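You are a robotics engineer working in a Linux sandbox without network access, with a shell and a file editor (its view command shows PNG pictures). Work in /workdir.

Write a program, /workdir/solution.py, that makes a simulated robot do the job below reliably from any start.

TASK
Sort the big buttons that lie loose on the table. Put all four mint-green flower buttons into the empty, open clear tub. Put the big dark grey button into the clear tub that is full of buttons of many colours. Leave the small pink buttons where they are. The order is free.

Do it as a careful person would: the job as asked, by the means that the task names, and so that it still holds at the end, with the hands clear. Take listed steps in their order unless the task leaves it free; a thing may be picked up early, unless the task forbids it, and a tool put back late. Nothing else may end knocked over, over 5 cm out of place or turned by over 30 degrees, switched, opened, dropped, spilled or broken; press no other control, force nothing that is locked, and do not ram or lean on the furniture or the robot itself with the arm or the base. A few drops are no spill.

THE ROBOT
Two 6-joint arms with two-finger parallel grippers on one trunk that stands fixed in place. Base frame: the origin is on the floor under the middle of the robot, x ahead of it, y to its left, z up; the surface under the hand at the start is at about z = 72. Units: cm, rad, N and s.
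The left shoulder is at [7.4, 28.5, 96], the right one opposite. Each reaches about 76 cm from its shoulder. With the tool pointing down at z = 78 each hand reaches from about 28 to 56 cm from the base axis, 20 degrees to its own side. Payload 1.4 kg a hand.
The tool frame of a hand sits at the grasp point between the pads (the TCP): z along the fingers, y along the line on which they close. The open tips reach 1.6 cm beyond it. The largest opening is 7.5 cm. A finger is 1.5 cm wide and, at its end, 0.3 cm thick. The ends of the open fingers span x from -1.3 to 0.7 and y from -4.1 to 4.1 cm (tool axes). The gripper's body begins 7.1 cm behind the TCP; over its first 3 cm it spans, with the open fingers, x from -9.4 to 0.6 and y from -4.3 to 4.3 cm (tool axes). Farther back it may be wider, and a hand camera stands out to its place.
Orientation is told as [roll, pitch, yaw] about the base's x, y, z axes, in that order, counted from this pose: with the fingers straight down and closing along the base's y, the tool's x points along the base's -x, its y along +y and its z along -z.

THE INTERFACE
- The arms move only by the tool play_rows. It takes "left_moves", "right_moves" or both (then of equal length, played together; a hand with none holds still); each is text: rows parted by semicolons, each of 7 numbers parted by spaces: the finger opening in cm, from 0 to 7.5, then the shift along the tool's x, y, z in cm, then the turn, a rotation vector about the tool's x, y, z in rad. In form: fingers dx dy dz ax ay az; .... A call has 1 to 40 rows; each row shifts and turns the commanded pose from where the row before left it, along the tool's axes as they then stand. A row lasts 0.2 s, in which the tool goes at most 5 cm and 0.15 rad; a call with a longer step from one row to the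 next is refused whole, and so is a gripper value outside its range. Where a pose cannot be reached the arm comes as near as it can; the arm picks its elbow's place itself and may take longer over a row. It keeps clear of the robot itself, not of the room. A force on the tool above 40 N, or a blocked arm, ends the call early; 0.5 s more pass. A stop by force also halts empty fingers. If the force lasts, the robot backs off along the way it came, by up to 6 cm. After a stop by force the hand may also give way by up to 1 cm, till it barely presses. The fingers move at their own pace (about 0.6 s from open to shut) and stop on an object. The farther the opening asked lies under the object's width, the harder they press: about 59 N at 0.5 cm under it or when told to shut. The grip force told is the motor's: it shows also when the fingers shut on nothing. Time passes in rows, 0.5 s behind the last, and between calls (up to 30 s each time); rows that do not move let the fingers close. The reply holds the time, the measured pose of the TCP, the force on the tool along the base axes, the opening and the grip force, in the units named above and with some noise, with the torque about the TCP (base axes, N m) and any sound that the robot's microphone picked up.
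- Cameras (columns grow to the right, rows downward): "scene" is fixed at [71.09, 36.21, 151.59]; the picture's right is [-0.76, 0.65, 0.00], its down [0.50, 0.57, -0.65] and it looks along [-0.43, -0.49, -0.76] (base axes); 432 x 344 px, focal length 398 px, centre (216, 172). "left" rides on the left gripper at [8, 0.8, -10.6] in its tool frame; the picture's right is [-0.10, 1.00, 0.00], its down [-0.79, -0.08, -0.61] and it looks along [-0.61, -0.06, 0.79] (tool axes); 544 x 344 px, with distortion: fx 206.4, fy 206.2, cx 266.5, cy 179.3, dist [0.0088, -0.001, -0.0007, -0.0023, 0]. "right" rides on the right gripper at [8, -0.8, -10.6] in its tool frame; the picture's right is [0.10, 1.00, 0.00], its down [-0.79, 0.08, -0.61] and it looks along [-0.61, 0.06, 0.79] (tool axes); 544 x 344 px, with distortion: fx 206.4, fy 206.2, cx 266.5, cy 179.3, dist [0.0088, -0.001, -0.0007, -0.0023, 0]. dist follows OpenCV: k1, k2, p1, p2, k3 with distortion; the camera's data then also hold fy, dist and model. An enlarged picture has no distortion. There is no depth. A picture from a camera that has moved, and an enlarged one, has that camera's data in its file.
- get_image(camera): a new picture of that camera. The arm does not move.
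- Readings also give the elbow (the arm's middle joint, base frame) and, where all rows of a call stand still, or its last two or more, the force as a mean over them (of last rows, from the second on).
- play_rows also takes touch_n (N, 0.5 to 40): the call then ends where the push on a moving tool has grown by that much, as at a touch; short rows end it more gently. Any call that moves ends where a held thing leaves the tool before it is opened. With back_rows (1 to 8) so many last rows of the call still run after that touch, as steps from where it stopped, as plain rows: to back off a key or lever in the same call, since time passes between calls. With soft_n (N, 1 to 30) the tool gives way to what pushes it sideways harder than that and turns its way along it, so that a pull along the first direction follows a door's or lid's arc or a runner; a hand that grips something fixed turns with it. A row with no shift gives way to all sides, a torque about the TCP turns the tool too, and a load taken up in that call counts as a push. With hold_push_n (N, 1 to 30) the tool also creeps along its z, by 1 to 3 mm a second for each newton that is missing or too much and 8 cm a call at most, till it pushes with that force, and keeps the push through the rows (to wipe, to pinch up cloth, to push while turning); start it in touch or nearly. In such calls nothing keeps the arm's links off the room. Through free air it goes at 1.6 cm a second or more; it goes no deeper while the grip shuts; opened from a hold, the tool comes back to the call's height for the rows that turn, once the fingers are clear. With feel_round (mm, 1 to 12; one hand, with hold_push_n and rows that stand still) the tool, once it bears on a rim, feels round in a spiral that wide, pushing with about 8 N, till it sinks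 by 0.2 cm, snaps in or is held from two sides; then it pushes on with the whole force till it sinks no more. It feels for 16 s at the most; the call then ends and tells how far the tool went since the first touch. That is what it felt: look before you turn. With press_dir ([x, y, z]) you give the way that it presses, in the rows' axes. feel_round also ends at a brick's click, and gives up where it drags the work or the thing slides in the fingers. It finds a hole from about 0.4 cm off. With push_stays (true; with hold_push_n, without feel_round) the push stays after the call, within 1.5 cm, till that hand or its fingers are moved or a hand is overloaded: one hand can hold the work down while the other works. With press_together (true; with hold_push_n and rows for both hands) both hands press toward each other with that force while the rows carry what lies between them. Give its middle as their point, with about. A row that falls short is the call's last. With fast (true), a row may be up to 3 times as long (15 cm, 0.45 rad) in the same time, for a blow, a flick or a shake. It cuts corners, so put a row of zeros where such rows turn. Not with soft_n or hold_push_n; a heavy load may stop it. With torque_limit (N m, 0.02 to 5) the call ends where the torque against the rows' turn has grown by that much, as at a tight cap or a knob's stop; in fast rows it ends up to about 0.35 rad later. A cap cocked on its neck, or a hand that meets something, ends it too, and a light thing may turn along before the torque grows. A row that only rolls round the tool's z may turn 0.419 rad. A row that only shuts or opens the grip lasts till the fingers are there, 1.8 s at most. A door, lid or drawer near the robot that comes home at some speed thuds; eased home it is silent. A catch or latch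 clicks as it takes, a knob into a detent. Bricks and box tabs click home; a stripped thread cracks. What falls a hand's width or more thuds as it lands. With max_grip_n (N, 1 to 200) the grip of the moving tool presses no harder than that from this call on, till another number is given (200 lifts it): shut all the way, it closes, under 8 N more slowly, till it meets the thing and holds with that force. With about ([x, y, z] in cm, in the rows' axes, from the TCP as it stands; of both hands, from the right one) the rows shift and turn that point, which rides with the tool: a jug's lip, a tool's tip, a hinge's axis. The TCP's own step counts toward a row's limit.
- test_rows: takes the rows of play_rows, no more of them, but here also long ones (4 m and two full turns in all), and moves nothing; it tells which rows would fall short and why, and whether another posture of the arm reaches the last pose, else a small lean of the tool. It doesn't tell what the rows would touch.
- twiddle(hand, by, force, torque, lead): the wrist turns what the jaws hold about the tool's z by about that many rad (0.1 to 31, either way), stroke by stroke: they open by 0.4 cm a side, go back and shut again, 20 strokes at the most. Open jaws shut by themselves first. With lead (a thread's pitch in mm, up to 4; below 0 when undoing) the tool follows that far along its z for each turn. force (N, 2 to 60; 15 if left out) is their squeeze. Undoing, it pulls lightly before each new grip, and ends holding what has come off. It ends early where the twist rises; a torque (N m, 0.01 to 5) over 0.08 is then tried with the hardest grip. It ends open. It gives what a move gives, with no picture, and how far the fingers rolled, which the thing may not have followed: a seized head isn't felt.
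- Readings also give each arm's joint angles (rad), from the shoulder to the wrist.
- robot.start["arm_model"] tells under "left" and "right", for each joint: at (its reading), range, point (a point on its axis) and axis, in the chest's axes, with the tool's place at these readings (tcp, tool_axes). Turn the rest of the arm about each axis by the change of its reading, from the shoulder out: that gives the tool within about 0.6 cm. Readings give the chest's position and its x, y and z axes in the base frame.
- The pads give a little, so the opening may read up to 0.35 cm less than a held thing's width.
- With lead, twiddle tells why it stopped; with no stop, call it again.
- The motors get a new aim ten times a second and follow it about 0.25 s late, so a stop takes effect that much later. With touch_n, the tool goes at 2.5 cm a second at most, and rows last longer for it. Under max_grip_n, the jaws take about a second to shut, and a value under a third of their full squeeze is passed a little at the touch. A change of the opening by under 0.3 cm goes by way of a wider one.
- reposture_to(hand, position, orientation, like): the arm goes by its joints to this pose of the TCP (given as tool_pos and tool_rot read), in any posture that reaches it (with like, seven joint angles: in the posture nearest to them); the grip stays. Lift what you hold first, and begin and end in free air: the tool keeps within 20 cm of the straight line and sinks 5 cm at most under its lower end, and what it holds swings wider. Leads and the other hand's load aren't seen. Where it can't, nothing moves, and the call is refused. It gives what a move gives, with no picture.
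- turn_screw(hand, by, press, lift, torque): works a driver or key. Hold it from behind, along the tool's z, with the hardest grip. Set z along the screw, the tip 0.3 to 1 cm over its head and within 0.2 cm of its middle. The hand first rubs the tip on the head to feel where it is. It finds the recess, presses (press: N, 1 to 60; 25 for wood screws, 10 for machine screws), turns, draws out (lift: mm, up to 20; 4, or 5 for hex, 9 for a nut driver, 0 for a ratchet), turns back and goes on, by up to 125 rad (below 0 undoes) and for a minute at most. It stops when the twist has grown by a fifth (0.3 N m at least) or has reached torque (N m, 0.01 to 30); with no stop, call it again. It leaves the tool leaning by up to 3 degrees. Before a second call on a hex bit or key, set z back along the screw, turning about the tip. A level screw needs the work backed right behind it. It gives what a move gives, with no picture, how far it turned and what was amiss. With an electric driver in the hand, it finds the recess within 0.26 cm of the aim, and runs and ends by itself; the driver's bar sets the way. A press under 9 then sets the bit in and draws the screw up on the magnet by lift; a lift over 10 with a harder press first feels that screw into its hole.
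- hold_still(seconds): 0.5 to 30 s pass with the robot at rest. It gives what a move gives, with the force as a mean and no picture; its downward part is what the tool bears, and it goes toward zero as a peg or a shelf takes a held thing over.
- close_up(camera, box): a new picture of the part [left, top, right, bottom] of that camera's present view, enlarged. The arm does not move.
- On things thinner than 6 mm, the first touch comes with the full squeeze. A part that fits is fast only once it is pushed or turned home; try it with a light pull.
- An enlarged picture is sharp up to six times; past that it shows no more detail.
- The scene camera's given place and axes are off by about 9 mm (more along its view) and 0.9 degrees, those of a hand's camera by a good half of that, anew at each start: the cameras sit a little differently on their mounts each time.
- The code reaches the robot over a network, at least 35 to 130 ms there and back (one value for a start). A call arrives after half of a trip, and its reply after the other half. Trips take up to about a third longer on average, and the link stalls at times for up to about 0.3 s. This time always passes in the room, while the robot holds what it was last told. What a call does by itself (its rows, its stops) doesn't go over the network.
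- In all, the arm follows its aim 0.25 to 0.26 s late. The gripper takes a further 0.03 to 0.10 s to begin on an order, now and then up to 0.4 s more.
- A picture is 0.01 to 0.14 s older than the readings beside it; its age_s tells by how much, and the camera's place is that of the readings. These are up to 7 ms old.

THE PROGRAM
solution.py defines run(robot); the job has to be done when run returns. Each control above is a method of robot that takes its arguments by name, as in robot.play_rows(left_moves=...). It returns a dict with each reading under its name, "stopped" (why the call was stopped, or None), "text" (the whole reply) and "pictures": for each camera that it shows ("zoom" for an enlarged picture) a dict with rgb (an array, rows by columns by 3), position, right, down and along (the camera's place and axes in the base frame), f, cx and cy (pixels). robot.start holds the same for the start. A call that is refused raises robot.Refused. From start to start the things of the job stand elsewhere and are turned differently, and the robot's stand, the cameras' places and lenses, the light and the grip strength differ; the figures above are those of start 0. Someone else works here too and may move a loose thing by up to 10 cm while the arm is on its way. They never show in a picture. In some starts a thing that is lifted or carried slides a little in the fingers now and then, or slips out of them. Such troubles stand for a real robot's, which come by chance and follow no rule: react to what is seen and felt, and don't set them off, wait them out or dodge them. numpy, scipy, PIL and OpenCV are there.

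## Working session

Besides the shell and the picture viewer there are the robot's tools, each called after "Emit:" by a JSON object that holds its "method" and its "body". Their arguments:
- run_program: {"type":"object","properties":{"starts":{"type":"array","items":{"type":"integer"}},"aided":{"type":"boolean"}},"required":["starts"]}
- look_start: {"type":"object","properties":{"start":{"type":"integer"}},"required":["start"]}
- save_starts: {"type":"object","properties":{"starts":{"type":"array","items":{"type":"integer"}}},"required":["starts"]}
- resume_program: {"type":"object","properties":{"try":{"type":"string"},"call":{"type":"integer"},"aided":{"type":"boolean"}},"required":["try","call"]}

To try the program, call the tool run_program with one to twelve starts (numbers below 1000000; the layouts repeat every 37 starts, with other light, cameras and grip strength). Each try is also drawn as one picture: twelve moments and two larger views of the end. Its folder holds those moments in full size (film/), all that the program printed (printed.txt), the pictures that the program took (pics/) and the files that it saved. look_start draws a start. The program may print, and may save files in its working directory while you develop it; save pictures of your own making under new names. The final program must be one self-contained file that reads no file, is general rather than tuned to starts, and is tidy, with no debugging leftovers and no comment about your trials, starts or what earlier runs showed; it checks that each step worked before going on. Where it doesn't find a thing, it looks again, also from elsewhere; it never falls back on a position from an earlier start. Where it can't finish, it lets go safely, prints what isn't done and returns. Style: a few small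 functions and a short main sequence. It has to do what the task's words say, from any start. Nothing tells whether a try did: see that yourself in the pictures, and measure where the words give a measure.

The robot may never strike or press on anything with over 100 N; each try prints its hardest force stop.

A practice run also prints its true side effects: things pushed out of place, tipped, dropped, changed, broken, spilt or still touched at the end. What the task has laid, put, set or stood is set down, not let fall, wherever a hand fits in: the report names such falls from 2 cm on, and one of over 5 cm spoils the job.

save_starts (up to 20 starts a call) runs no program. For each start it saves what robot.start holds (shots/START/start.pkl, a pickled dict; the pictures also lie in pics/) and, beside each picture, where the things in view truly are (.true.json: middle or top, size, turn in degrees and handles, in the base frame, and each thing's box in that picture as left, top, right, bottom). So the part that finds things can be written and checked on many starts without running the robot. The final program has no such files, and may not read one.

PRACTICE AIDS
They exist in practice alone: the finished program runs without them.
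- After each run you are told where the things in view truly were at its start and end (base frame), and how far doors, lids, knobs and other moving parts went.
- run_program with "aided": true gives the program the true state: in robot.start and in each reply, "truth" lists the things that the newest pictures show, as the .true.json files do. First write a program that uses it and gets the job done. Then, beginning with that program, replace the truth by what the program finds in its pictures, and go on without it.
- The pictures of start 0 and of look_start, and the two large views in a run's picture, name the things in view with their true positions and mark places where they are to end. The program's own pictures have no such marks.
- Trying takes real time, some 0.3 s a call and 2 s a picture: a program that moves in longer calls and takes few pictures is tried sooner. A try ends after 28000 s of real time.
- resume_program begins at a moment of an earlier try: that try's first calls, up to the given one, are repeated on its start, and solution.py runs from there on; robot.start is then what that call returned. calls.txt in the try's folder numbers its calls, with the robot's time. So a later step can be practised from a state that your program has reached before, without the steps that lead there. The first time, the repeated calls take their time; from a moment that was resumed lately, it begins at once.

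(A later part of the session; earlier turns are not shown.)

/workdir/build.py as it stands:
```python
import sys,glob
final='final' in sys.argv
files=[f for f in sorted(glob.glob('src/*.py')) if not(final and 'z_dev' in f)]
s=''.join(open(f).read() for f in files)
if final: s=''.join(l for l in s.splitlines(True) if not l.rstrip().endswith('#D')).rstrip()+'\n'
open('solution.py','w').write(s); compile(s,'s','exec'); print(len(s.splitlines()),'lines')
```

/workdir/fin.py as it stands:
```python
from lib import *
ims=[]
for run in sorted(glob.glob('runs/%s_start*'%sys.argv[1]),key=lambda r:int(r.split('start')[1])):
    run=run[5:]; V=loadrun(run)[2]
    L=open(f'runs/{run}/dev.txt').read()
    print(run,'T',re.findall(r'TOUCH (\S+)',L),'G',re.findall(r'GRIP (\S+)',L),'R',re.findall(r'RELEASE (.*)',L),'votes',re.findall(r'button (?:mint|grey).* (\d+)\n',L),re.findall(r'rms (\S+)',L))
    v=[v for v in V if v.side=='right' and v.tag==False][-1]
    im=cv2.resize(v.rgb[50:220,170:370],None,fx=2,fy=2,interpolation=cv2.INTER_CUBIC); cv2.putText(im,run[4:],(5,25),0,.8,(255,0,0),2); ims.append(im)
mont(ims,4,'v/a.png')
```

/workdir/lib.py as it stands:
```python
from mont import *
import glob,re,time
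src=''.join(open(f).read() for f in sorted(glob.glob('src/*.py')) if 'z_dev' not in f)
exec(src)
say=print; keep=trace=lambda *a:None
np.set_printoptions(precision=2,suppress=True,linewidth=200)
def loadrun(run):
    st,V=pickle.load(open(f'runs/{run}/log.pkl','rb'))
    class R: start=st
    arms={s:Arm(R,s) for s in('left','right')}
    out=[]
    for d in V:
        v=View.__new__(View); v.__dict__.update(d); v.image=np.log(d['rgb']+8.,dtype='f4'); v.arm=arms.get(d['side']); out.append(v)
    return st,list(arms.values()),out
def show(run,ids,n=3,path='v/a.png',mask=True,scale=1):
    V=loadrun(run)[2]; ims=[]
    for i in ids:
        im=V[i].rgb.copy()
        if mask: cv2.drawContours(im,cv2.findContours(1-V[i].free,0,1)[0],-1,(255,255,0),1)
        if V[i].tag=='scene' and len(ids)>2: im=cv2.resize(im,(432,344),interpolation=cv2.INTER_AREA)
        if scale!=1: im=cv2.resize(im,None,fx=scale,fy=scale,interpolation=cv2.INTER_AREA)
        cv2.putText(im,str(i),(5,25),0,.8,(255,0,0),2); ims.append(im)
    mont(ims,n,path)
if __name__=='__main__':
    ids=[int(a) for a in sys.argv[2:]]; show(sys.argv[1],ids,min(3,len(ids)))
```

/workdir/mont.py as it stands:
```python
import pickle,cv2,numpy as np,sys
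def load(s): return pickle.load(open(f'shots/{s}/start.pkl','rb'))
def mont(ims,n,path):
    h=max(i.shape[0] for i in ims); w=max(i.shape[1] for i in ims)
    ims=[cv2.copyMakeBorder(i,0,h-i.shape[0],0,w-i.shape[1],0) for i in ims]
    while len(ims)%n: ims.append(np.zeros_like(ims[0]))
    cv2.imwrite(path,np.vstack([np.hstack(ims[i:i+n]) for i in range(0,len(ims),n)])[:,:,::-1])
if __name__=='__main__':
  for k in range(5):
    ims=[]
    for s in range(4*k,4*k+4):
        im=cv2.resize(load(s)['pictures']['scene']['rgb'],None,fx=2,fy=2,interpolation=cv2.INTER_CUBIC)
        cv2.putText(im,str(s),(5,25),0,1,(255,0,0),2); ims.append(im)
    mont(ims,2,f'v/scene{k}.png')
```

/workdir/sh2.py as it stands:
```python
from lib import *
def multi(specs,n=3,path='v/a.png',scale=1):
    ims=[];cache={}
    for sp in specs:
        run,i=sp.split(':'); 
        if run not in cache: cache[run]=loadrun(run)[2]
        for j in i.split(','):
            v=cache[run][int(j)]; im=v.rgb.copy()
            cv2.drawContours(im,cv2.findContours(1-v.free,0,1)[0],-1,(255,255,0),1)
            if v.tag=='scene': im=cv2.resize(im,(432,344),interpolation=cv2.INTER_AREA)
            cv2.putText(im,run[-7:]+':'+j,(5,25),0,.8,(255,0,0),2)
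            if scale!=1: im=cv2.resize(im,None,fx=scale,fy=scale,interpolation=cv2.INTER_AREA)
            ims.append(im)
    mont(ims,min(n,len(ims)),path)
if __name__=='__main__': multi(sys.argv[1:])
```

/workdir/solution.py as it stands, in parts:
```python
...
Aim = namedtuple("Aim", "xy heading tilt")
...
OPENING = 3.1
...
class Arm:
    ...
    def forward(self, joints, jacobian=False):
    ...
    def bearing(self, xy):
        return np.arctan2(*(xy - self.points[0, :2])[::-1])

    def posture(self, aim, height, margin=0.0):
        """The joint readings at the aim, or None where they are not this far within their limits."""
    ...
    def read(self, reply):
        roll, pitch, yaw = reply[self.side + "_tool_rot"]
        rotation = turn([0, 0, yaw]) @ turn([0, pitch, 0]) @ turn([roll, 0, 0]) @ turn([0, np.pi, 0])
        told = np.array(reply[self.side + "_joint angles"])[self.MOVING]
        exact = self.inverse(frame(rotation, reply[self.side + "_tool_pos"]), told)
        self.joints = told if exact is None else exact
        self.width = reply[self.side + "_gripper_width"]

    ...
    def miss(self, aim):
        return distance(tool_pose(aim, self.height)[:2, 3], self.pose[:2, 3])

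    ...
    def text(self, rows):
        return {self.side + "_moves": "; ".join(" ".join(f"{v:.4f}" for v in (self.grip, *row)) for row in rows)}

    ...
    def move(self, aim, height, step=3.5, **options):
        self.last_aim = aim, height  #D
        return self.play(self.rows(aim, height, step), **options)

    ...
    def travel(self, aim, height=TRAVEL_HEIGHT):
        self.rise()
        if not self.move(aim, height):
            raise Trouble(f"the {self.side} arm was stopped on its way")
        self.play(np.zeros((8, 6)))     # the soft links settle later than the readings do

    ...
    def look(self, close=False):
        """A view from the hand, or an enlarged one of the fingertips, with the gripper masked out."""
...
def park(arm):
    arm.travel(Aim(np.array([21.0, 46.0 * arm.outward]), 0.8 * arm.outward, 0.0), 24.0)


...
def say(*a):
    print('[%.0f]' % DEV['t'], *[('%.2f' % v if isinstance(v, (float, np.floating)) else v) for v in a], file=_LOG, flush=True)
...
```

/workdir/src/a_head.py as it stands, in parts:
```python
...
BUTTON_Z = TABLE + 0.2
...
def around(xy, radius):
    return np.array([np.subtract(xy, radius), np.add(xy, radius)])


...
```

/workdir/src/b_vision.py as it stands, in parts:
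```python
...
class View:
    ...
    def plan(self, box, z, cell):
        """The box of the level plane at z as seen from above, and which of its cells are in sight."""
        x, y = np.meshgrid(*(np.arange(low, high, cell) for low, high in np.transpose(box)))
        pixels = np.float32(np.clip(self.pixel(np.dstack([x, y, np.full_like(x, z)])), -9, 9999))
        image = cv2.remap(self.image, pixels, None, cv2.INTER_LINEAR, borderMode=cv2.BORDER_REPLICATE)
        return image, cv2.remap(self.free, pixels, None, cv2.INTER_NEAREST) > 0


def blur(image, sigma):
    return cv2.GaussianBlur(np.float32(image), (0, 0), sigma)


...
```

```bash
cd /workdir && python3 fin.py 011 | tr -d "'" | sed 's/ R .*votes/ v/' | grep -E 'start(2|4|5|10|20|21) '; cp v/a.png v/b.png; cat > tr.py <<'EOF'
from sh2 import *
specs=[]
for f in sorted(sum([glob.glob('runs/%s/dev.txt'%a) for a in sys.argv[2:]],[])):
    last=None
    for l in open(f):
        m=re.search(r'view (\d+)',l)
        if m: last=m[1]
        if 'TROUBLE' in l and re.search(sys.argv[1],l): print(f.split('/')[1],last,l.strip()); specs.append(f.split('/')[1]+':'+last)
multi(specs,4,scale=0.7)
EOF
python3 tr.py . '011_*'
```

```text
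011_start2 T [0.14, 0.17, 0.19, 0.08, 0.37, -0.09, 0.45, -0.01] G [1.61, 1.55, 1.58, 1.55, 0.00, 1.52] v [12, 8, 7, 6, 6, 6, 5] [0.37]
011_start4 T [0.14, 0.81, 1.53, -0.61, 0.49, -0.02, 0.45, 0.58, 0.65, 0.31, -0.33] G [1.61, 0.00, 1.54, 1.57, 1.57, 1.54] v [13, 12, 8, 8, 7, 13] [0.35]
011_start5 T [0.15, 0.12, 0.05, 0.13, -0.08, 0.17, 0.03, 0.08, 0.22, 1.41, 0.16, -0.26, 0.13, 0.07, 0.11] G [1.65, 1.50, 1.50, 0.00, 1.50, 0.00, 0.00, 0.00, 0.00] v [12, 10, 8, 8, 5, 7, 7, 7, 7, 7, 7] [0.41]
011_start10 T [-0.00, 0.51, 1.11, 0.79, 1.22, 0.42, 0.28, 1.15, 0.36, 0.21, 0.48, -0.01, 0.41, 0.44, 0.82, -1.28, 0.43] G [1.65, 1.54, 1.57, 1.54, 1.50] v [13, 11, 11, 7, 7, 12, 10, 11] [0.44]
011_start20 T [-0.21, 0.41, -0.03, 0.36, -0.02, 0.17, 0.30, 0.17, -0.19, 0.01] G [1.61, 1.56, 1.56, 1.53, 1.51] v [13, 12, 11, 7, 7, 12] [0.42]
011_start21 T [-0.01, -0.06, 0.01, 0.36, -0.05, -0.06, -0.20] G [1.59, 0.00, 1.54, 1.54, 1.54, 1.57] v [13, 9, 8, 8, 5, 13, 7] [0.31]
011_start10 29 [210] TROUBLE no mint button is under the fingers
011_start10 34 [247] TROUBLE no mint button is under the fingers
011_start10 73 [535] TROUBLE the fingers did not come to rest beside the button
011_start13 20 [133] TROUBLE no grey button is under the fingers
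011_start2 42 [370] TROUBLE a mint button was not held
011_start2 61 [472] TROUBLE no mint button is under the fingers
011_start20 37 [312] TROUBLE no mint button is under the fingers
011_start21 26 [196] TROUBLE a mint button was not held
011_start21 33 [266] TROUBLE no mint button is under the fingers
011_start3 25 [191] TROUBLE no mint button is under the fingers
011_start4 28 [211] TROUBLE a mint button was not held
011_start5 36 [310] TROUBLE a mint button was not held
011_start5 62 [476] TROUBLE a mint button was not held
011_start5 82 [585] TROUBLE a mint button was not held
011_start5 103 [698] TROUBLE no mint button is under the fingers
011_start5 126 [830] TROUBLE a mint button was not held
011_start5 146 [939] TROUBLE a mint button was not held
```

View /workdir/v/a.png

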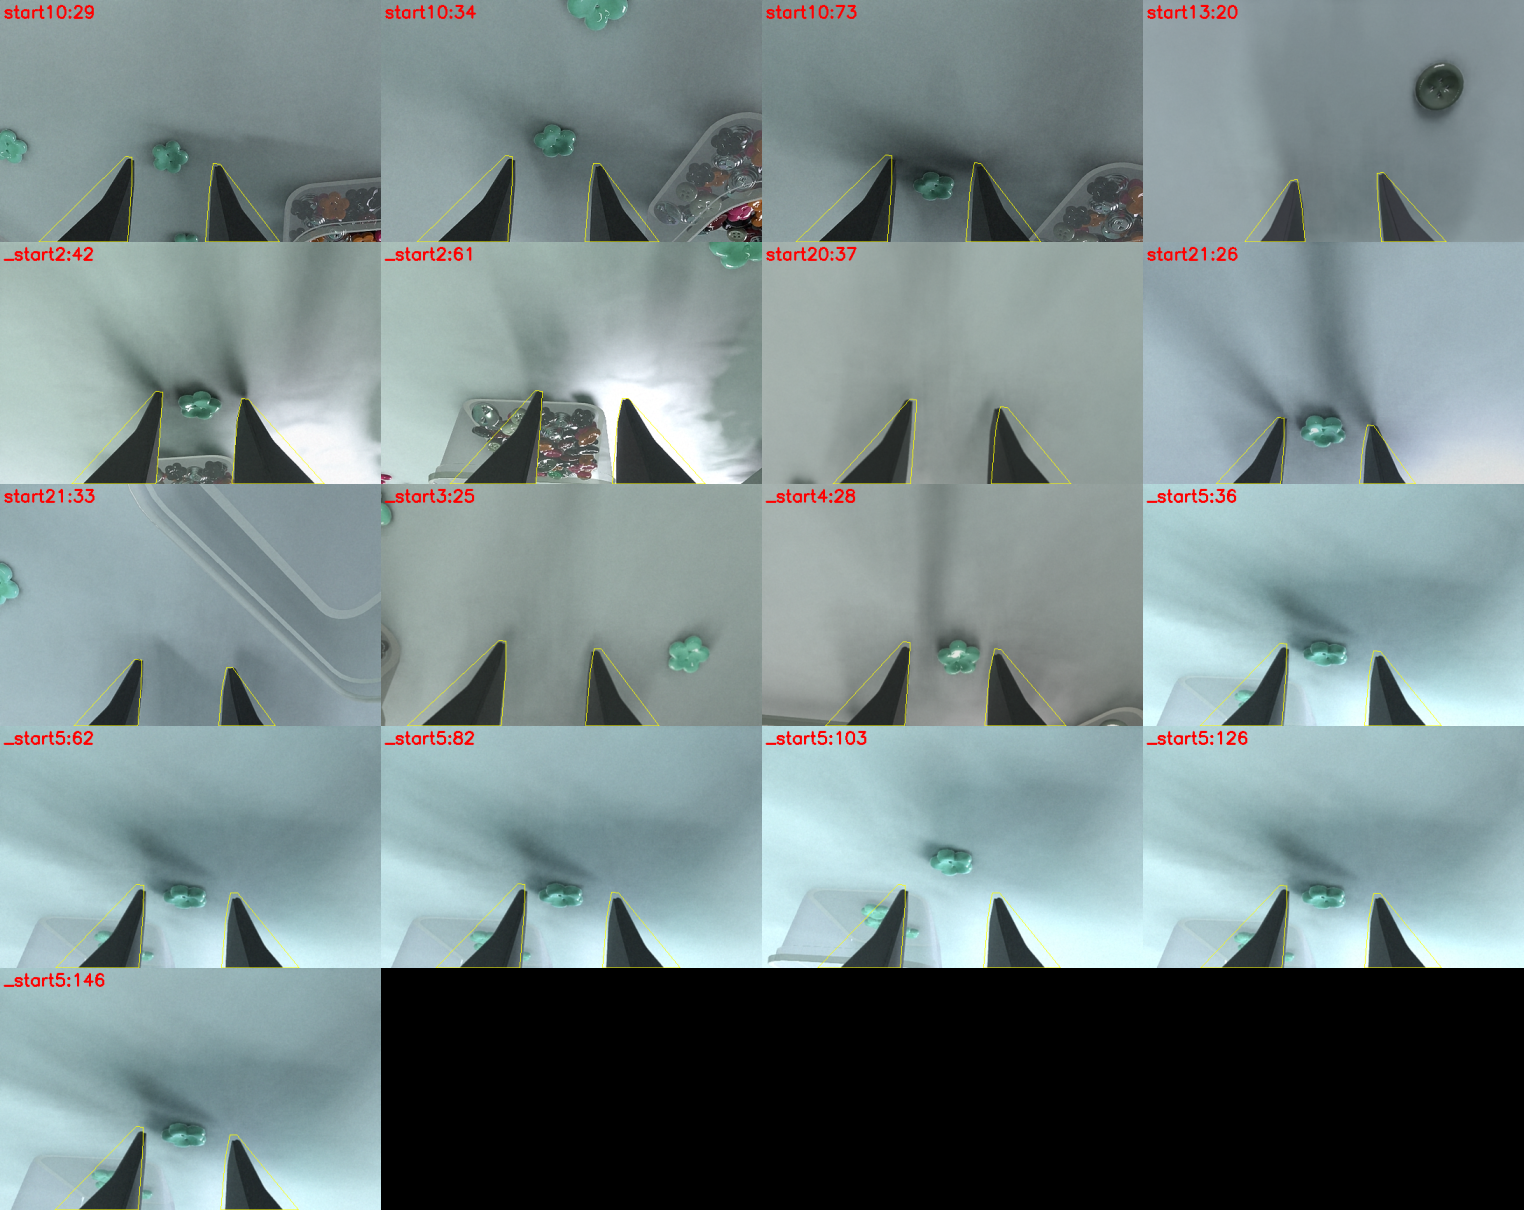

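```bash
cd /workdir && cat > seg.sh <<'EOF'
#!/bin/bash
awk -F'[][]' -v a=$2 -v b=$3 '$2>=a && $2<=b' runs/$1/dev.txt | sed 's/{.touch_n.: 16}//; s/array//g; s/  */ /g' | grep -v -E 'follow|dz 0.00 .* w 3' | cut -c1-${4:-125}
EOF
chmod +x seg.sh; ./seg.sh 011_start5 285 310 | grep -v sight; echo; ./seg.sh 011_start2 345 370 | tail -12; grep -h 'grasp plan' runs/011_start{2,21,4}/dev.txt | grep -v 'tilt 0 '
```

```text
[285] r 10 dz -6.51 h 6.05 err [0.35 0.27] [-0.7 1.1 -0.1] w 2.42 F [1.4, 0.0, -1.5] 
[285] view 33 False
[285] test right hand would fall short: row 7, 8 (row 7: the arm would meet the robot's body; short by 2.5 cm and 0.0 rad; no
[285] test right hand would fall short: row 6, 7, 8 (row 6: the arm would meet the robot's body; short by 1.2 cm and 0.087 ra
[285] test right hand would fall short: row 6, 8 (row 6: the arm would meet the robot's body; short by 0.8 cm and 0.052 rad; 
[285] test right hand would fall short: row 8, 9, 10 (row 8: the arm would meet the robot's body; short by 1.3 cm and 0.122 r
[285] grasp plan [ 29.57 -23.26] swing 0.38 tilt 0.60 cost 1.30
[288] r 6 dz -2.03 h 7.19 err [-0.45 -0.04] [ 0.6 -0.1 -0.5] w 3.11 F [4.0, -0.4, -0.8] 
[291] view 34 False
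[291] test right hand would fall short: row 1, 2, 3 (row 1: the arm would meet the robot's body; short by 0.2 cm and 0.087 ra
[291] test right hand would fall short: row 1, 2 (row 1: the arm would meet the robot's body; short by 0.2 cm and 0.052 rad; 
[291] test right hand would fall short: row 1, 2, 3, 4, 5 (row 1: the arm would meet the robot's body; short by 0.2 cm and 0.
[291] grasp plan [ 29.75 -23.27] swing 0.38 tilt 0.60 cost 2.90
[293] r 2 dz 0.17 h 7.08 err [-0.16 -0.02] [ 0.3 -0.5 0.3] w 3.11 F [-0.6, 1.0, 3.0] 
[298] r 8 dz 2.46 h 4.08 err [-0.04 -0.08] [-0.1 -0. 0.2] w 3.11 F [-0.1, 1.2, 2.5] 
[300] r 4 dz 1.17 h 2.77 err [-0.13 -0.04] [-0.1 -0.2 0. ] w 3.11 F [0.8, -0.6, 2.2] 
[301] r 3 dz 0.48 h 2.19 err [-0.15 -0.01] [-0.1 -0.2 0. ] w 3.11 F [0.4, -0.6, 2.8] 
[301] view 35 True
[302] r 4 dz 0.83 h 1.08 err [-0. 0.11] [ 0.1 0.1 -0.1] w 3.11 F [0.4, -0.7, 1.9] 
[304] r 3 dz 0.57 h 0.41 err [0.11 0.17] [-0.1 0.6 0.1] w 3.11 F [-2.3, -1.2, -1.0] 
[305] r 3 dz 0.65 h -0.17 err [ 0.03 -0.07] [-0. 0.4 0.3] w 3.11 F [0.3, -0.3, -0.3] stopped in row 3 (right hand): the force
[306] r 3 dz 0.60 h -0.18 err [0.06 0.01] [-0. 0. 0.] w 3.11 F [-1.5, -0.5, 0.0] stopped in row 3 (right hand): the force on 
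[307] r 3 dz 0.61 h -0.18 err [0.06 0.02] [-0. 0. 0.] w 3.11 F [-0.6, -0.1, 1.0] stopped in row 2 (right hand): the force on 
[308] r 2 dz -0.41 h 0.13 err [0.19 0.09] [-0.2 0.6 0.3] w 3.11 F [-0.1, -0.8, -2.7] 
[308] TOUCH 0.13 sag 0.00
[308] view 36 True
[308] MISS [0.03 0.18]
[310] r 2 dz 0.00 h 0.03 err [0.17 0.09] [-0.2 0.6 0.2] w 0.00 F [0.0, -0.7, -2.8] 
[310] GRIP 0.00
[310] TROUBLE a mint button was not held

[364] r 3 dz 0.54 h 0.01 err [0.02 0.03] [ 0. 0.1 -0.1] w 3.07 F [-0.7, -3.2, 9.4] 
[365] r 3 dz 0.53 h -0.04 err [0.04 0.03] [-0.1 0.1 -0. ] w 3.07 F [-3.9, -6.2, 17.5] 
[366] r 3 dz 0.55 h -0.12 err [0.04 0.08] [-0.6 0. 0.2] w 3.07 F [-4.1, -8.0, 26.7] 
[367] r 2 dz -0.32 h -0.09 err [0.04 0.04] [-0.6 0. 0.2] w 3.07 F [-5.0, -8.6, 21.1] 
[367] TOUCH -0.09 sag 0.37
[367] view 42 True
[367] sight [23.37 -3.92] [('mint', ([-0.04, -0.48]), 2.27)]
[367] MISS [0.15 0.07]
[368] r 2 dz 0.00 h 0.12 err [-0.13 0.01] [-0.7 -0.3 0.4] w 1.98 F [-1.4, -0.3, 2.3] stopped in row 1 (right hand): the force
[370] r 2 dz 0.00 h 0.52 err [-0.43 -0.04] [-0.6 -0.8 0.4] w 0.00 F [-0.4, -1.5, 3.4] 
[370] GRIP 0.00
[370] TROUBLE a mint button was not held
[333] grasp plan [23.25 -4.26] swing 0.38 tilt 0.45 cost 1.00
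[339] grasp plan [23.37 -3.92] swing 0.19 tilt 0.45 cost 1.75
[452] grasp plan [23.62 -3.68] swing -1.90 tilt -0.30 cost 1.10
[458] grasp plan [23.73 -3.61] swing 0.38 tilt 0.60 cost 2.00
[553] grasp plan [18.87 -9.14] swing -1.90 tilt -0.30 cost 8.22
[570] grasp plan [18.95 -9.12] swing -1.90 tilt -0.30 cost 9.03
[168] grasp plan [50.71 -1.82] swing 0.00 tilt 0.30 cost 0.60
[176] grasp plan [51.   -1.29] swing 0.76 tilt 0.30 cost 1.50
[404] grasp plan [49.83 -1.17] swing 0.00 tilt 0.30 cost 0.60
[412] grasp plan [50.31 -0.18] swing 0.76 tilt 0.30 cost 1.56
[168] grasp plan [47.28 -0.87] swing 0.00 tilt 0.15 cost 0.30
[176] grasp plan [48.31 -0.37] swing 0.95 tilt 0.15 cost 1.40
[440] grasp plan [47.27 -0.87] swing 0.00 tilt 0.15 cost 0.30
[448] grasp plan [48.27 -0.37] swing 0.95 tilt 0.15 cost 1.59
```

```bash
cd /workdir && ./seg.sh 011_start21 189 196; echo; ./seg.sh 011_start4 172 211 | grep -v view
```

```text
[190] r 3 dz 0.49 h 0.42 err [0.11 0.13] [-0.2 0.3 0.2] w 3.07 F [-2.5, -1.2, 0.9] 
[191] r 3 dz 0.54 h -0.03 err [0.02 0.05] [-0. 0. 0.] w 3.07 F [-1.1, -0.5, 2.9] 
[192] r 3 dz 0.51 h -0.06 err [0.03 0.05] [-0. 0. 0.] w 3.07 F [-6.6, -2.8, 2.3] 
[193] r 3 dz 0.51 h -0.08 err [0.01 0.06] [-0.2 0.3 0.1] w 3.07 F [-7.8, -4.4, 4.6] 
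[194] r 2 dz -0.42 h -0.06 err [0.01 0.08] [-0.2 0.3 0.1] w 3.07 F [-8.6, -4.6, 3.9] 
[194] TOUCH -0.06 sag 0.00
[194] view 26 True
[194] sight [51. -1.29] [('mint', ([-0.04, -0.17]), 2.25)]
[194] MISS [0.04 0.08]
[196] r 2 dz 0.00 h 0.24 err [-0.32 -0.28] [ 0.5 -0.6 -0.1] w 0.00 F [-2.6, -0.9, 2.3] 
[196] GRIP 0.00
[196] TROUBLE a mint button was not held

[174] r 24 dz 20.92 h 7.86 err [-0.4 -0.53] [ 0.7 -1.1 0.7] w 3.08 F [0.3, -0.8, -0.1] 
[176] sight [47.28 -0.87] [('mint', ([1.04, 0.51]), 2.02)]
[176] grasp plan [48.31 -0.37] swing 0.95 tilt 0.15 cost 1.40
[179] r 8 dz 1.06 h 6.53 err [0.23 0.11] [-0.3 0.8 0.3] w 3.08 F [0.6, -0.1, 0.5] 
[184] r 7 dz 2.51 h 4.28 err [-0.24 -0.18] [ 0.1 -0.1 -0.1] w 3.08 F [-0.1, -1.1, -0.4] 
[185] r 4 dz 1.23 h 2.43 err [0.32 0.4 ] [-1.1 0.9 0.2] w 3.08 F [-4.4, -2.9, 0.3] stopped in row 4 (right hand): the force o
[186] r 3 dz 0.52 h 0.94 err [0.32 0.43] [-1. 0.8 0.2] w 3.08 F [-1.1, -0.1, -1.7] 
[186] sight [48.31 -0.37] [('mint', ([-0.41, 0.52]), 2.21)]
[188] r 3 dz 0.62 h 1.06 err [-0.02 -0.43] [ 0.5 -0.5 -0.3] w 3.08 F [2.0, 1.5, -0.4] 
[189] r 3 dz 0.48 h 0.78 err [-0.23 -0.31] [ 0.7 -0.5 0.2] w 3.08 F [7.4, 4.0, 0.3] 
[190] r 3 dz 0.44 h 0.77 err [-0.21 -0.13] [ 0.5 -0.4 0. ] w 3.08 F [6.6, 4.7, 0.4] 
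[191] r 3 dz 0.44 h 0.75 err [-0.14 -0.31] [ 0.5 -0.3 0. ] w 3.08 F [6.4, 4.2, 0.3] stopped in row 3 (right hand): the force 
[192] r 2 dz -0.45 h 0.81 err [-0.11 -0.18] [ 0.3 -0.2 0. ] w 3.08 F [4.7, 2.8, -1.6] 
[192] TOUCH 0.81 sag 0.00
[192] sight [48.31 -0.37] [('mint', ([-0.32, -0.13]), 2.15)]
[192] MISS [0.76 0.09]
[194] r 5 dz -2.93 h 2.75 err [ 0.04 -0.06] [-0.2 0.2 0.2] w 3.08 F [8.9, 6.8, -1.3] 
[195] r 4 dz 1.13 h 1.25 err [0.08 0.22] [-0.2 0.2 -0.2] w 3.08 F [-4.2, -2.4, -1.1] 
[197] r 3 dz 0.47 h 1.47 err [-0.12 -0.01] [ 0.3 -0.2 -0.1] w 3.08 F [-4.1, -2.9, -1.3] 
[198] r 3 dz 0.56 h 1.48 err [-0.26 -0.24] [ 0.8 -0.6 -0.1] w 3.08 F [-6.6, -3.4, 1.3] 
[199] r 2 dz -0.54 h 1.53 err [-0.28 -0.28] [ 0.8 -0.6 -0.1] w 3.08 F [1.8, 1.8, 0.3] 
[199] TOUCH 1.53 sag 0.81
[199] sight [48.31 -0.37] [('mint', ([-0.17, -1.44]), 1.94)]
[199] MISS [1.59 0.12]
[200] r 5 dz -2.93 h 2.32 err [ 0. -0.05] [0.1 0. 0. ] w 3.08 F [-0.9, -1.6, -1.4] 
[202] r 5 dz 0.76 h 2.30 err [-1.2 0.04] [ 0.2 -0.1 0.1] w 3.08 F [-4.0, -2.0, 0.0] stopped in row 3 (right hand): the force 
[203] r 5 dz 0.78 h 1.00 err [-0.58 0.39] [-0.6 0.5 0.2] w 3.08 F [-3.7, -2.7, -1.1] stopped in row 4 (right hand): the force
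[204] r 3 dz 0.34 h 0.19 err [-0.16 0.24] [-0.5 0.5 0.3] w 3.08 F [0.0, 1.1, -0.2] 
[205] r 3 dz 0.43 h -0.09 err [-0.08 -0.2 ] [ 0.2 -0. -0.2] w 3.08 F [5.6, 4.0, -1.0] 
[206] r 3 dz 0.45 h -0.80 err [0.13 0.08] [ 0.1 0. -0.1] w 3.08 F [7.0, 3.9, -1.5] 
[208] r 2 dz 0.49 h -0.53 err [-0.1 -0.16] [ 0.3 -0.4 -0.1] w 3.08 F [-5.1, -3.2, 0.0] 
[209] r 3 dz 0.46 h -0.63 err [-0.18 -0.18] [ 0.5 -0.5 -0.2] w 3.08 F [-1.3, -0.3, 0.3] 
[210] r 2 dz -0.41 h -0.61 err [-0.1 -0.08] [ 0.4 -0.4 -0.1] w 3.08 F [-2.8, -2.1, -0.5] 
[210] TOUCH -0.61 sag 2.34
[210] sight [48.31 -0.37] [('mint', ([-0.35, -1.25]), 2.12)]
[210] MISS [0.1 0.25]
[211] r 2 dz 0.00 h 0.31 err [-0.13 -0.13] [ 0.3 -0.4 -0.1] w 0.00 F [-7.3, -5.0, -0.1] 
[211] GRIP 0.00
[211] TROUBLE a mint button was not held
```

```bash
cd /workdir && cat > t5.py <<'EOF'
from lib import *
rows=[]
for r in sorted(glob.glob('runs/01[01]_*')+glob.glob('runs/008_*')):
    st,V=pickle.load(open(r+'/log.pkl','rb')); last=None; first=False; stops=0
    for l in open(r+'/dev.txt'):
        m=re.search(r'view (\d+)',l)
        if m: last=int(m[1])
        if 'grasp plan' in l: first=True; stops=0; sw,ti=map(float,re.search(r'swing (\S+) tilt (\S+)',l).groups())
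        if 'stopped' in l: stops+=1
        if 'TOUCH' in l and first:
            first=False; j=V[last]['joints']; rows.append((j[2],j[3],j[4],sw,ti,float(l.split()[2]),stops,V[last-1]['joints'][2],r[5:]+V[last]['side'][0]))
rows.sort()
for r in rows[:26]: print(' '.join('%.2f'%v for v in r[:-1]),r[-1])
a=np.array([r[:-1] for r in rows])
for lo,hi in((0,1),(1,1.2),(1.2,1.5),(1.5,1.8),(1.8,2.1),(2.1,3)):
    m=(a[:,0]>lo)&(a[:,0]<=hi); print(lo,hi,m.sum(),a[m,5].mean().round(2),a[m,5].std().round(2),a[m,5].max(),a[m,6].mean().round(2))
EOF
python3 t5.py; ./seg.sh 011_start10 172 210 110 | grep -v view | head -24
```

```text
0.68 0.89 1.52 0.19 0.30 0.79 0.00 0.75 010_start15r
0.68 1.18 1.57 0.76 0.00 0.31 0.00 0.47 010_start18r
0.68 1.04 1.42 0.95 0.15 0.81 2.00 0.68 011_start4r
0.69 1.05 1.42 0.95 0.15 0.65 0.00 0.71 011_start4r
0.70 0.88 1.50 0.19 0.30 0.07 1.00 0.61 011_start22r
0.71 0.96 1.33 0.76 0.30 0.30 0.00 0.86 011_start20r
0.75 0.95 1.99 1.14 0.45 -0.03 0.00 0.64 008_start9l
0.75 0.94 1.99 1.14 0.45 -0.05 0.00 0.74 008_start9l
0.78 0.94 1.99 1.14 0.45 -0.00 1.00 0.70 008_start9l
0.80 1.08 1.40 1.14 0.15 0.36 0.00 0.65 011_start20r
0.80 0.73 1.32 0.57 0.45 0.72 0.00 0.96 010_start15r
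0.81 0.94 1.35 0.76 0.30 0.31 0.00 0.98 011_start12r
0.83 0.88 1.41 0.76 0.30 -0.06 0.00 0.93 011_start21r
0.83 0.89 1.41 0.76 0.30 -0.06 0.00 0.99 011_start21r
0.84 1.01 1.45 0.76 0.15 0.05 0.00 0.70 011_start22r
0.87 0.87 1.61 -0.38 0.15 0.51 0.00 0.53 011_start11r
0.94 1.05 1.58 -0.38 0.00 0.51 0.00 0.94 011_start10r
0.98 1.04 1.58 1.33 0.00 0.10 0.00 0.51 010_start18r
1.01 1.03 1.56 -0.38 0.00 0.23 0.00 0.98 011_start22l
1.02 0.99 1.56 1.33 0.00 0.12 0.00 0.68 011_start7r
1.03 1.02 1.57 -0.76 0.00 0.48 0.00 0.95 011_start10r
1.04 0.71 1.57 0.00 0.30 0.41 0.00 1.05 011_start10r
1.04 0.71 1.57 0.00 0.30 0.42 0.00 1.04 011_start10r
1.05 0.70 1.57 0.00 0.30 0.43 0.00 1.07 011_start10r
1.05 0.99 1.56 -0.76 0.00 0.25 0.00 0.97 011_start7r
1.08 1.03 1.57 1.52 0.00 0.32 0.00 0.72 011_start13r
0 1 18 0.29 0.3 0.81 0.22
1 1.2 19 0.29 0.18 0.78 0.0
1.2 1.5 16 0.2 0.24 0.6 0.0
1.5 1.8 18 0.26 0.16 0.58 0.0
1.8 2.1 27 0.13 0.16 0.45 0.0
2.1 3 40 0.08 0.15 0.45 0.35
[172] r 21 dz 16.26 h 7.66 err [0.24 0.28] [-0.5 -0.2 -0.3] w 3.11 F [-3.3, -3.4, 0.2] 
[174] sight [42. -1.61] [('mint', ([ 2.84, -7.14]), 2.28), ('mint', ([0.57, 0.19]), 1.93), ('mint', ([5.72, 3.
[174] grasp plan [42.57 -1.42] swing -0.38 tilt 0 cost 0.88
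[176] r 2 dz 0.68 h 7.01 err [0.08 0.23] [-0.3 -0.2 -0.3] w 3.11 F [-7.0, -4.4, 0.2] 
[181] r 7 dz 2.76 h 4.48 err [-0.04 0.06] [0. 0.1 0.1] w 3.11 F [-0.8, 0.0, 1.2] 
[182] r 4 dz 1.36 h 3.26 err [-0.17 0.06] [-0.1 -0.1 0.2] w 3.11 F [-0.8, 0.3, 1.4] 
[183] r 3 dz 0.70 h 2.46 err [ 0.16 -0.07] [0.1 0.3 0.2] w 3.11 F [-1.0, -1.0, 0.9] 
[184] r 2 dz 0.43 h 2.08 err [-0.09 0. ] [ 0.1 -0.4 0.1] w 3.11 F [-0.5, -0.5, 1.3] 
[184] sight [42.57 -1.42] [('mint', ([0.25, 0.12]), 2.2)]
[185] r 3 dz 0.88 h 0.86 err [ 0.23 -0.12] [ 0.2 0.4 -0.2] w 3.11 F [-2.2, -1.8, 0.5] 
[186] r 3 dz 0.43 h 0.52 err [ 0.04 -0.02] [ 0.2 0.4 -0.3] w 3.11 F [-7.4, -5.0, 1.8] 
[187] r 2 dz 0.43 h 0.49 err [ 0.02 -0.03] [-0.3 0.3 0. ] w 3.11 F [4.0, 3.9, 2.7] 
[188] r 2 dz 0.43 h 0.51 err [0.05 0.06] [-0.1 0.2 -0.2] w 3.11 F [4.6, 2.7, 4.1] 
[189] r 2 dz -0.49 h 0.51 err [0.08 0.11] [-0.1 0.3 -0.2] w 3.11 F [-0.4, -1.0, 3.8] 
[189] TOUCH 0.51 sag 0.00
[189] sight [42.57 -1.42] [('mint', ([-0.11, 0.15]), 2.2)]
[189] MISS [0.26 0.02]
[191] r 5 dz -3.00 h 1.23 err [ 0.39 -0.08] [ 0.2 0.8 -0.2] w 3.11 F [0.7, 0.5, -2.6] 
[192] r 2 dz 0.43 h 1.24 err [-0.21 -0.06] [-0.1 -0.3 0.2] w 3.11 F [5.6, 3.6, -1.2] 
[193] r 2 dz 0.42 h 0.68 err [ 0.15 -0.13] [ 0. -0. 0.2] w 3.11 F [7.0, 3.9, -1.9] 
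[194] r 2 dz 0.42 h 0.79 err [0.01 0.02] [-0.1 -0.3 0.2] w 3.11 F [-1.5, -2.8, -0.1] 
[195] r 2 dz 0.42 h 0.86 err [-0.33 0.05] [-0. -0.9 0.1] w 3.11 F [-10.1, -7.8, 1.6] 
[196] r 2 dz -0.55 h 1.11 err [-0.43 0.13] [-0.1 -1. 0. ] w 3.11 F [-1.0, -2.3, 0.2] 
[196] TOUCH 1.11 sag 0.51
```

```bash
cd /workdir && cat > x_push.py <<'EOF'
def sort_buttons(robot, arms, missing):
    for a in arms: park(a)
    arm = arms[1]
    for xy, swing, tilt in (((43.5,-5.2),-0.38,0), ((50.5,-23),0.9,0), ((30,-23),0.38,0.6), ((30,-12),0.2,0.45), ((30,-20),0,0)):
        xy = np.array(xy, float); aim = Aim(xy, arm.bearing(xy)+swing, tilt)
        say('AIM', aim, arm.posture(aim, 0))
        arm.grip = OPENING
        arm.travel(aim, 7); arm.move(aim, 3.5)
        hs = []
        for i in range(6):
            arm.read(robot.hold_still(seconds=0.5)); hs.append(arm.height)
        say('still', np.array(hs))
        down = lambda: [float(v) for v in -arm.forward(arm.joints)[2, :3]]
        for n in (6, 6, 3):
            r = robot.play_rows(**arm.text(np.zeros((n, 6))), hold_push_n=4, press_dir=down()); arm.read(r)
            say('push', arm.height, arm.miss(aim), r['right_force'], r['time'], r['stopped'])
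        if tilt == 0.6: say(r['text'][:260])
        arm.look(True)
        arm.grip = 0
        r = robot.play_rows(**arm.text(np.zeros((4, 6))), hold_push_n=4, press_dir=down()); arm.read(r)
        say('close', arm.height, arm.miss(aim), arm.width, r['right_force'], r['time'], r['stopped'])
        arm.look(True)
        arm.move(aim, 7, step=1.2)
EOF
python3 build.py && cat x_push.py >> solution.py
```

```text
831 lines
```

Emit:
{"method": "run_program", "body": {"starts": [10], "aided": true}}

```text
start 10: the program ran to its end; ended at 118 s after 87 calls; force stops 0; side effects: none; picture: runs/012_start10/film.png
truly, at the start (base frame, cm): 18 mm spare flower button middle [47.5, 1.0, 72.2], turned 17.0 degrees; sorting tub middle [54.9, -11.3, 74.0], turned 58.0 degrees; 18 mm spare flower button middle [42.3, -1.8, 72.2], turned 40.0 degrees; 18 mm spare flower button middle [44.5, -9.1, 72.2], turned -178.0 degrees; 18 mm spare flower button middle [48.6, -30.4, 72.2], turned -79.0 degrees; 18 mm spare button middle [38.1, 25.9, 72.2], turned -20.0 degrees; mixed button tub top [42.2, 11.9, 72.2], turned 28.0 degrees; 12.5 mm button middle [37.9, 14.0, 72.9], turned 98.0 degrees; 12.5 mm flower button middle [37.3, 15.1, 72.7], turned 28.0 degrees; 15 mm flower button middle [38.9, 11.7, 73.0], turned 127.0 degrees; 15 mm flower button middle [38.2, 13.1, 72.7], turned 59.0 degrees; 12.5 mm button middle [39.3, 13.1, 72.9], turned 97.0 degrees; 15 mm domed button middle [38.8, 15.0, 72.7], turned 131.0 degrees; 15 mm flower button middle [40.4, 12.2, 73.0], turned -90.0 degrees; 12.5 mm button middle [39.6, 15.6, 72.9], turned 30.0 degrees; 12.5 mm domed button middle [38.5, 16.5, 72.6], turned 177.0 degrees
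truly, at the end (base frame, cm): 18 mm spare flower button middle [47.5, 1.0, 72.2], turned 17.0 degrees; sorting tub middle [54.9, -11.3, 74.0], turned 58.0 degrees; 18 mm spare flower button middle [42.3, -1.8, 72.2], turned 40.0 degrees; 18 mm spare flower button middle [44.5, -9.1, 72.2], turned -178.0 degrees; 18 mm spare flower button middle [48.6, -30.4, 72.2], turned -79.0 degrees; 18 mm spare button middle [38.1, 25.9, 72.2], turned -20.0 degrees; mixed button tub top [42.2, 11.9, 72.2], turned 28.0 degrees; 12.5 mm flower button middle [42.5, 5.5, 72.7], turned 109.0 degrees; 15 mm flower button middle [41.5, 6.6, 73.1], turned 65.0 degrees; 12.5 mm domed button middle [43.1, 6.6, 72.5], turned -72.0 degrees; 15 mm flower button middle [41.1, 7.9, 72.4], turned -116.0 degrees; 12.5 mm flower button middle [44.3, 6.5, 72.6], turned 57.0 degrees; 12.5 mm button middle [41.9, 7.9, 72.7], turned 36.0 degrees; 15 mm flower button middle [40.6, 8.5, 72.7], turned 70.0 degrees; 12.5 mm domed button middle [43.1, 7.9, 72.8], turned -106.0 degrees; 15 mm button middle [40.1, 9.3, 72.8], turned -137.0 degrees
Not seen in their tubs: {'mint': 4, 'grey': 1}.
```

```bash
cd /workdir && python3 build.py; grep -E 'AIM|still|push|close|time' runs/012_start10/dev.txt | sed 's/Aim(.*tilt/tilt/' | cut -c1-200; python3 - <<'EOF'
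import sys; sys.path.insert(0,'/workdir')
from sh2 import *
multi(['012_start10:0,2,4,6'],4,scale=0.7)
EOF
```

```text
831 lines
[11] AIM tilt=0) [0.55 1.13 1.08 0.93 1.57 0.35]
[19] still [3.96 3.95 3.94 3.93 3.94 3.93]
[19] push 2.20 0.05 [1.1, 1.9, 1.5] 27.10 None
[19] push 0.41 0.08 [-0.1, 0.4, 1.8] 28.90 None
[19] push 0.06 0.07 [-4.6, -3.8, 5.8] 30.00 None
[19] close 0.09 0.11 0.00 [-3.9, -2.4, 6.1] 31.60 None
[34] AIM tilt=0) [ 0.23  1.07  1.19  0.88  1.57 -0.83]
[41] still [4.7  4.69 4.68 4.67 4.67 4.66]
[41] push 2.96 0.71 [0.4, -0.3, 2.4] 48.70 None
[41] push 1.16 0.62 [-0.5, -0.4, 1.6] 50.50 None
[41] push 0.33 0.62 [-1.2, -0.8, 1.6] 51.60 None
[41] close -0.12 0.69 0.00 [-2.5, 0.0, 4.7] 53.20 None
[55] AIM tilt=0.6) [ 0.16  0.34  2.86 -0.6   1.29 -0.43]
[62] still [3.71 3.71 3.7  3.7  3.7  3.69]
[62] push 1.88 0.26 [0.5, -1.2, 2.8] 70.40 None
[62] push 0.11 0.26 [0.6, -1.8, 2.6] 72.20 None
[62] push -0.48 0.22 [-4.3, -1.7, 15.4] 73.30 None
[62] time: 73.3
[62] close -0.48 0.25 0.00 [-5.7, -3.6, 16.2] 75.00 None
[77] AIM tilt=0.45) [ 0.62  0.42  2.53 -0.25  1.47 -0.21]
[82] still [3.5  3.49 3.49 3.48 3.48 3.48]
[82] push 1.66 0.17 [1.4, 0.4, -0.4] 90.20 None
[82] push -0.10 0.16 [-0.6, -0.9, 2.3] 92.00 None
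[82] push -0.28 0.14 [-1.5, -1.9, 11.4] 93.10 None
[82] close -0.27 0.19 0.00 [-3.0, -2.5, 10.3] 94.70 None
[97] AIM tilt=0) [0.4  0.56 2.21 0.37 1.57 0.  ]
[103] still [3.75 3.75 3.74 3.74 3.74 3.74]
[103] push 2.25 0.27 [-0.9, 0.0, 2.3] 111.30 None
[103] push 0.83 0.23 [0.0, 0.0, 3.1] 113.00 None
[103] push 0.15 0.21 [-0.6, 1.2, 1.7] 114.20 None
[103] close -0.06 0.13 0.00 [-2.0, -0.2, 5.7] 115.80 None
```

View /workdir/v/a.png

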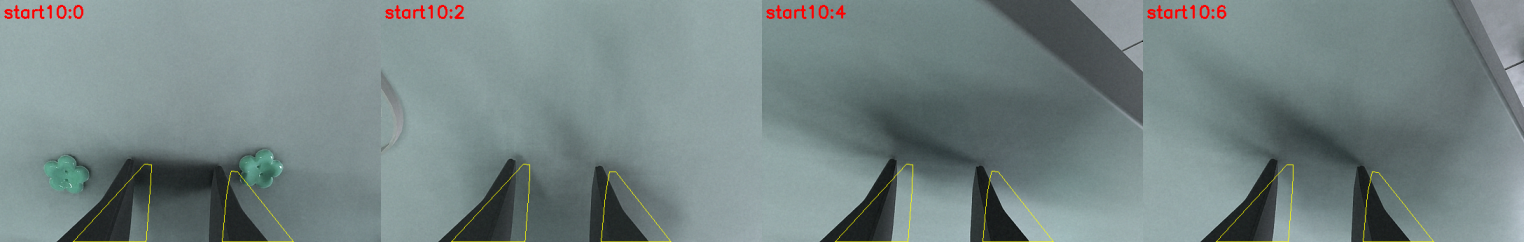

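```bash
cd /workdir && cat > t6.py <<'EOF'
from lib import *
ims=[]
for run in ['010_start14','010_start6','011_start10','011_start4']:
    V=loadrun(run)[2]; last=None; n=0
    for l in open(f'runs/{run}/dev.txt'):
        m=re.search(r'view (\d+) (\w+)',l)
        if m: last=int(m[1]); tag=m[2]
        m=re.search(r'sight \[(.*?)\]',l)
        if m and tag=='False' and n<5:
            n+=1
            xy=np.array(m[1].split(),float); box=around(xy,6); v=V[last]
            im,seen=v.plan(box,BUTTON_Z,0.1)
            g=im.mean(2); fine=np.abs(blur(g,0.8)-blur(g,2))*ndimage.minimum_filter(seen,13)
            c=np.clip(blur(fine>0.012,3)*2,0,1)
            ims.append(np.vstack([np.uint8(np.clip(np.exp(im)-8,0,255)),np.uint8(np.dstack([c]*3)*255)]))
mont(ims,10,'v/a.png')
EOF
python3 t6.py
```

```text
(no output)
```

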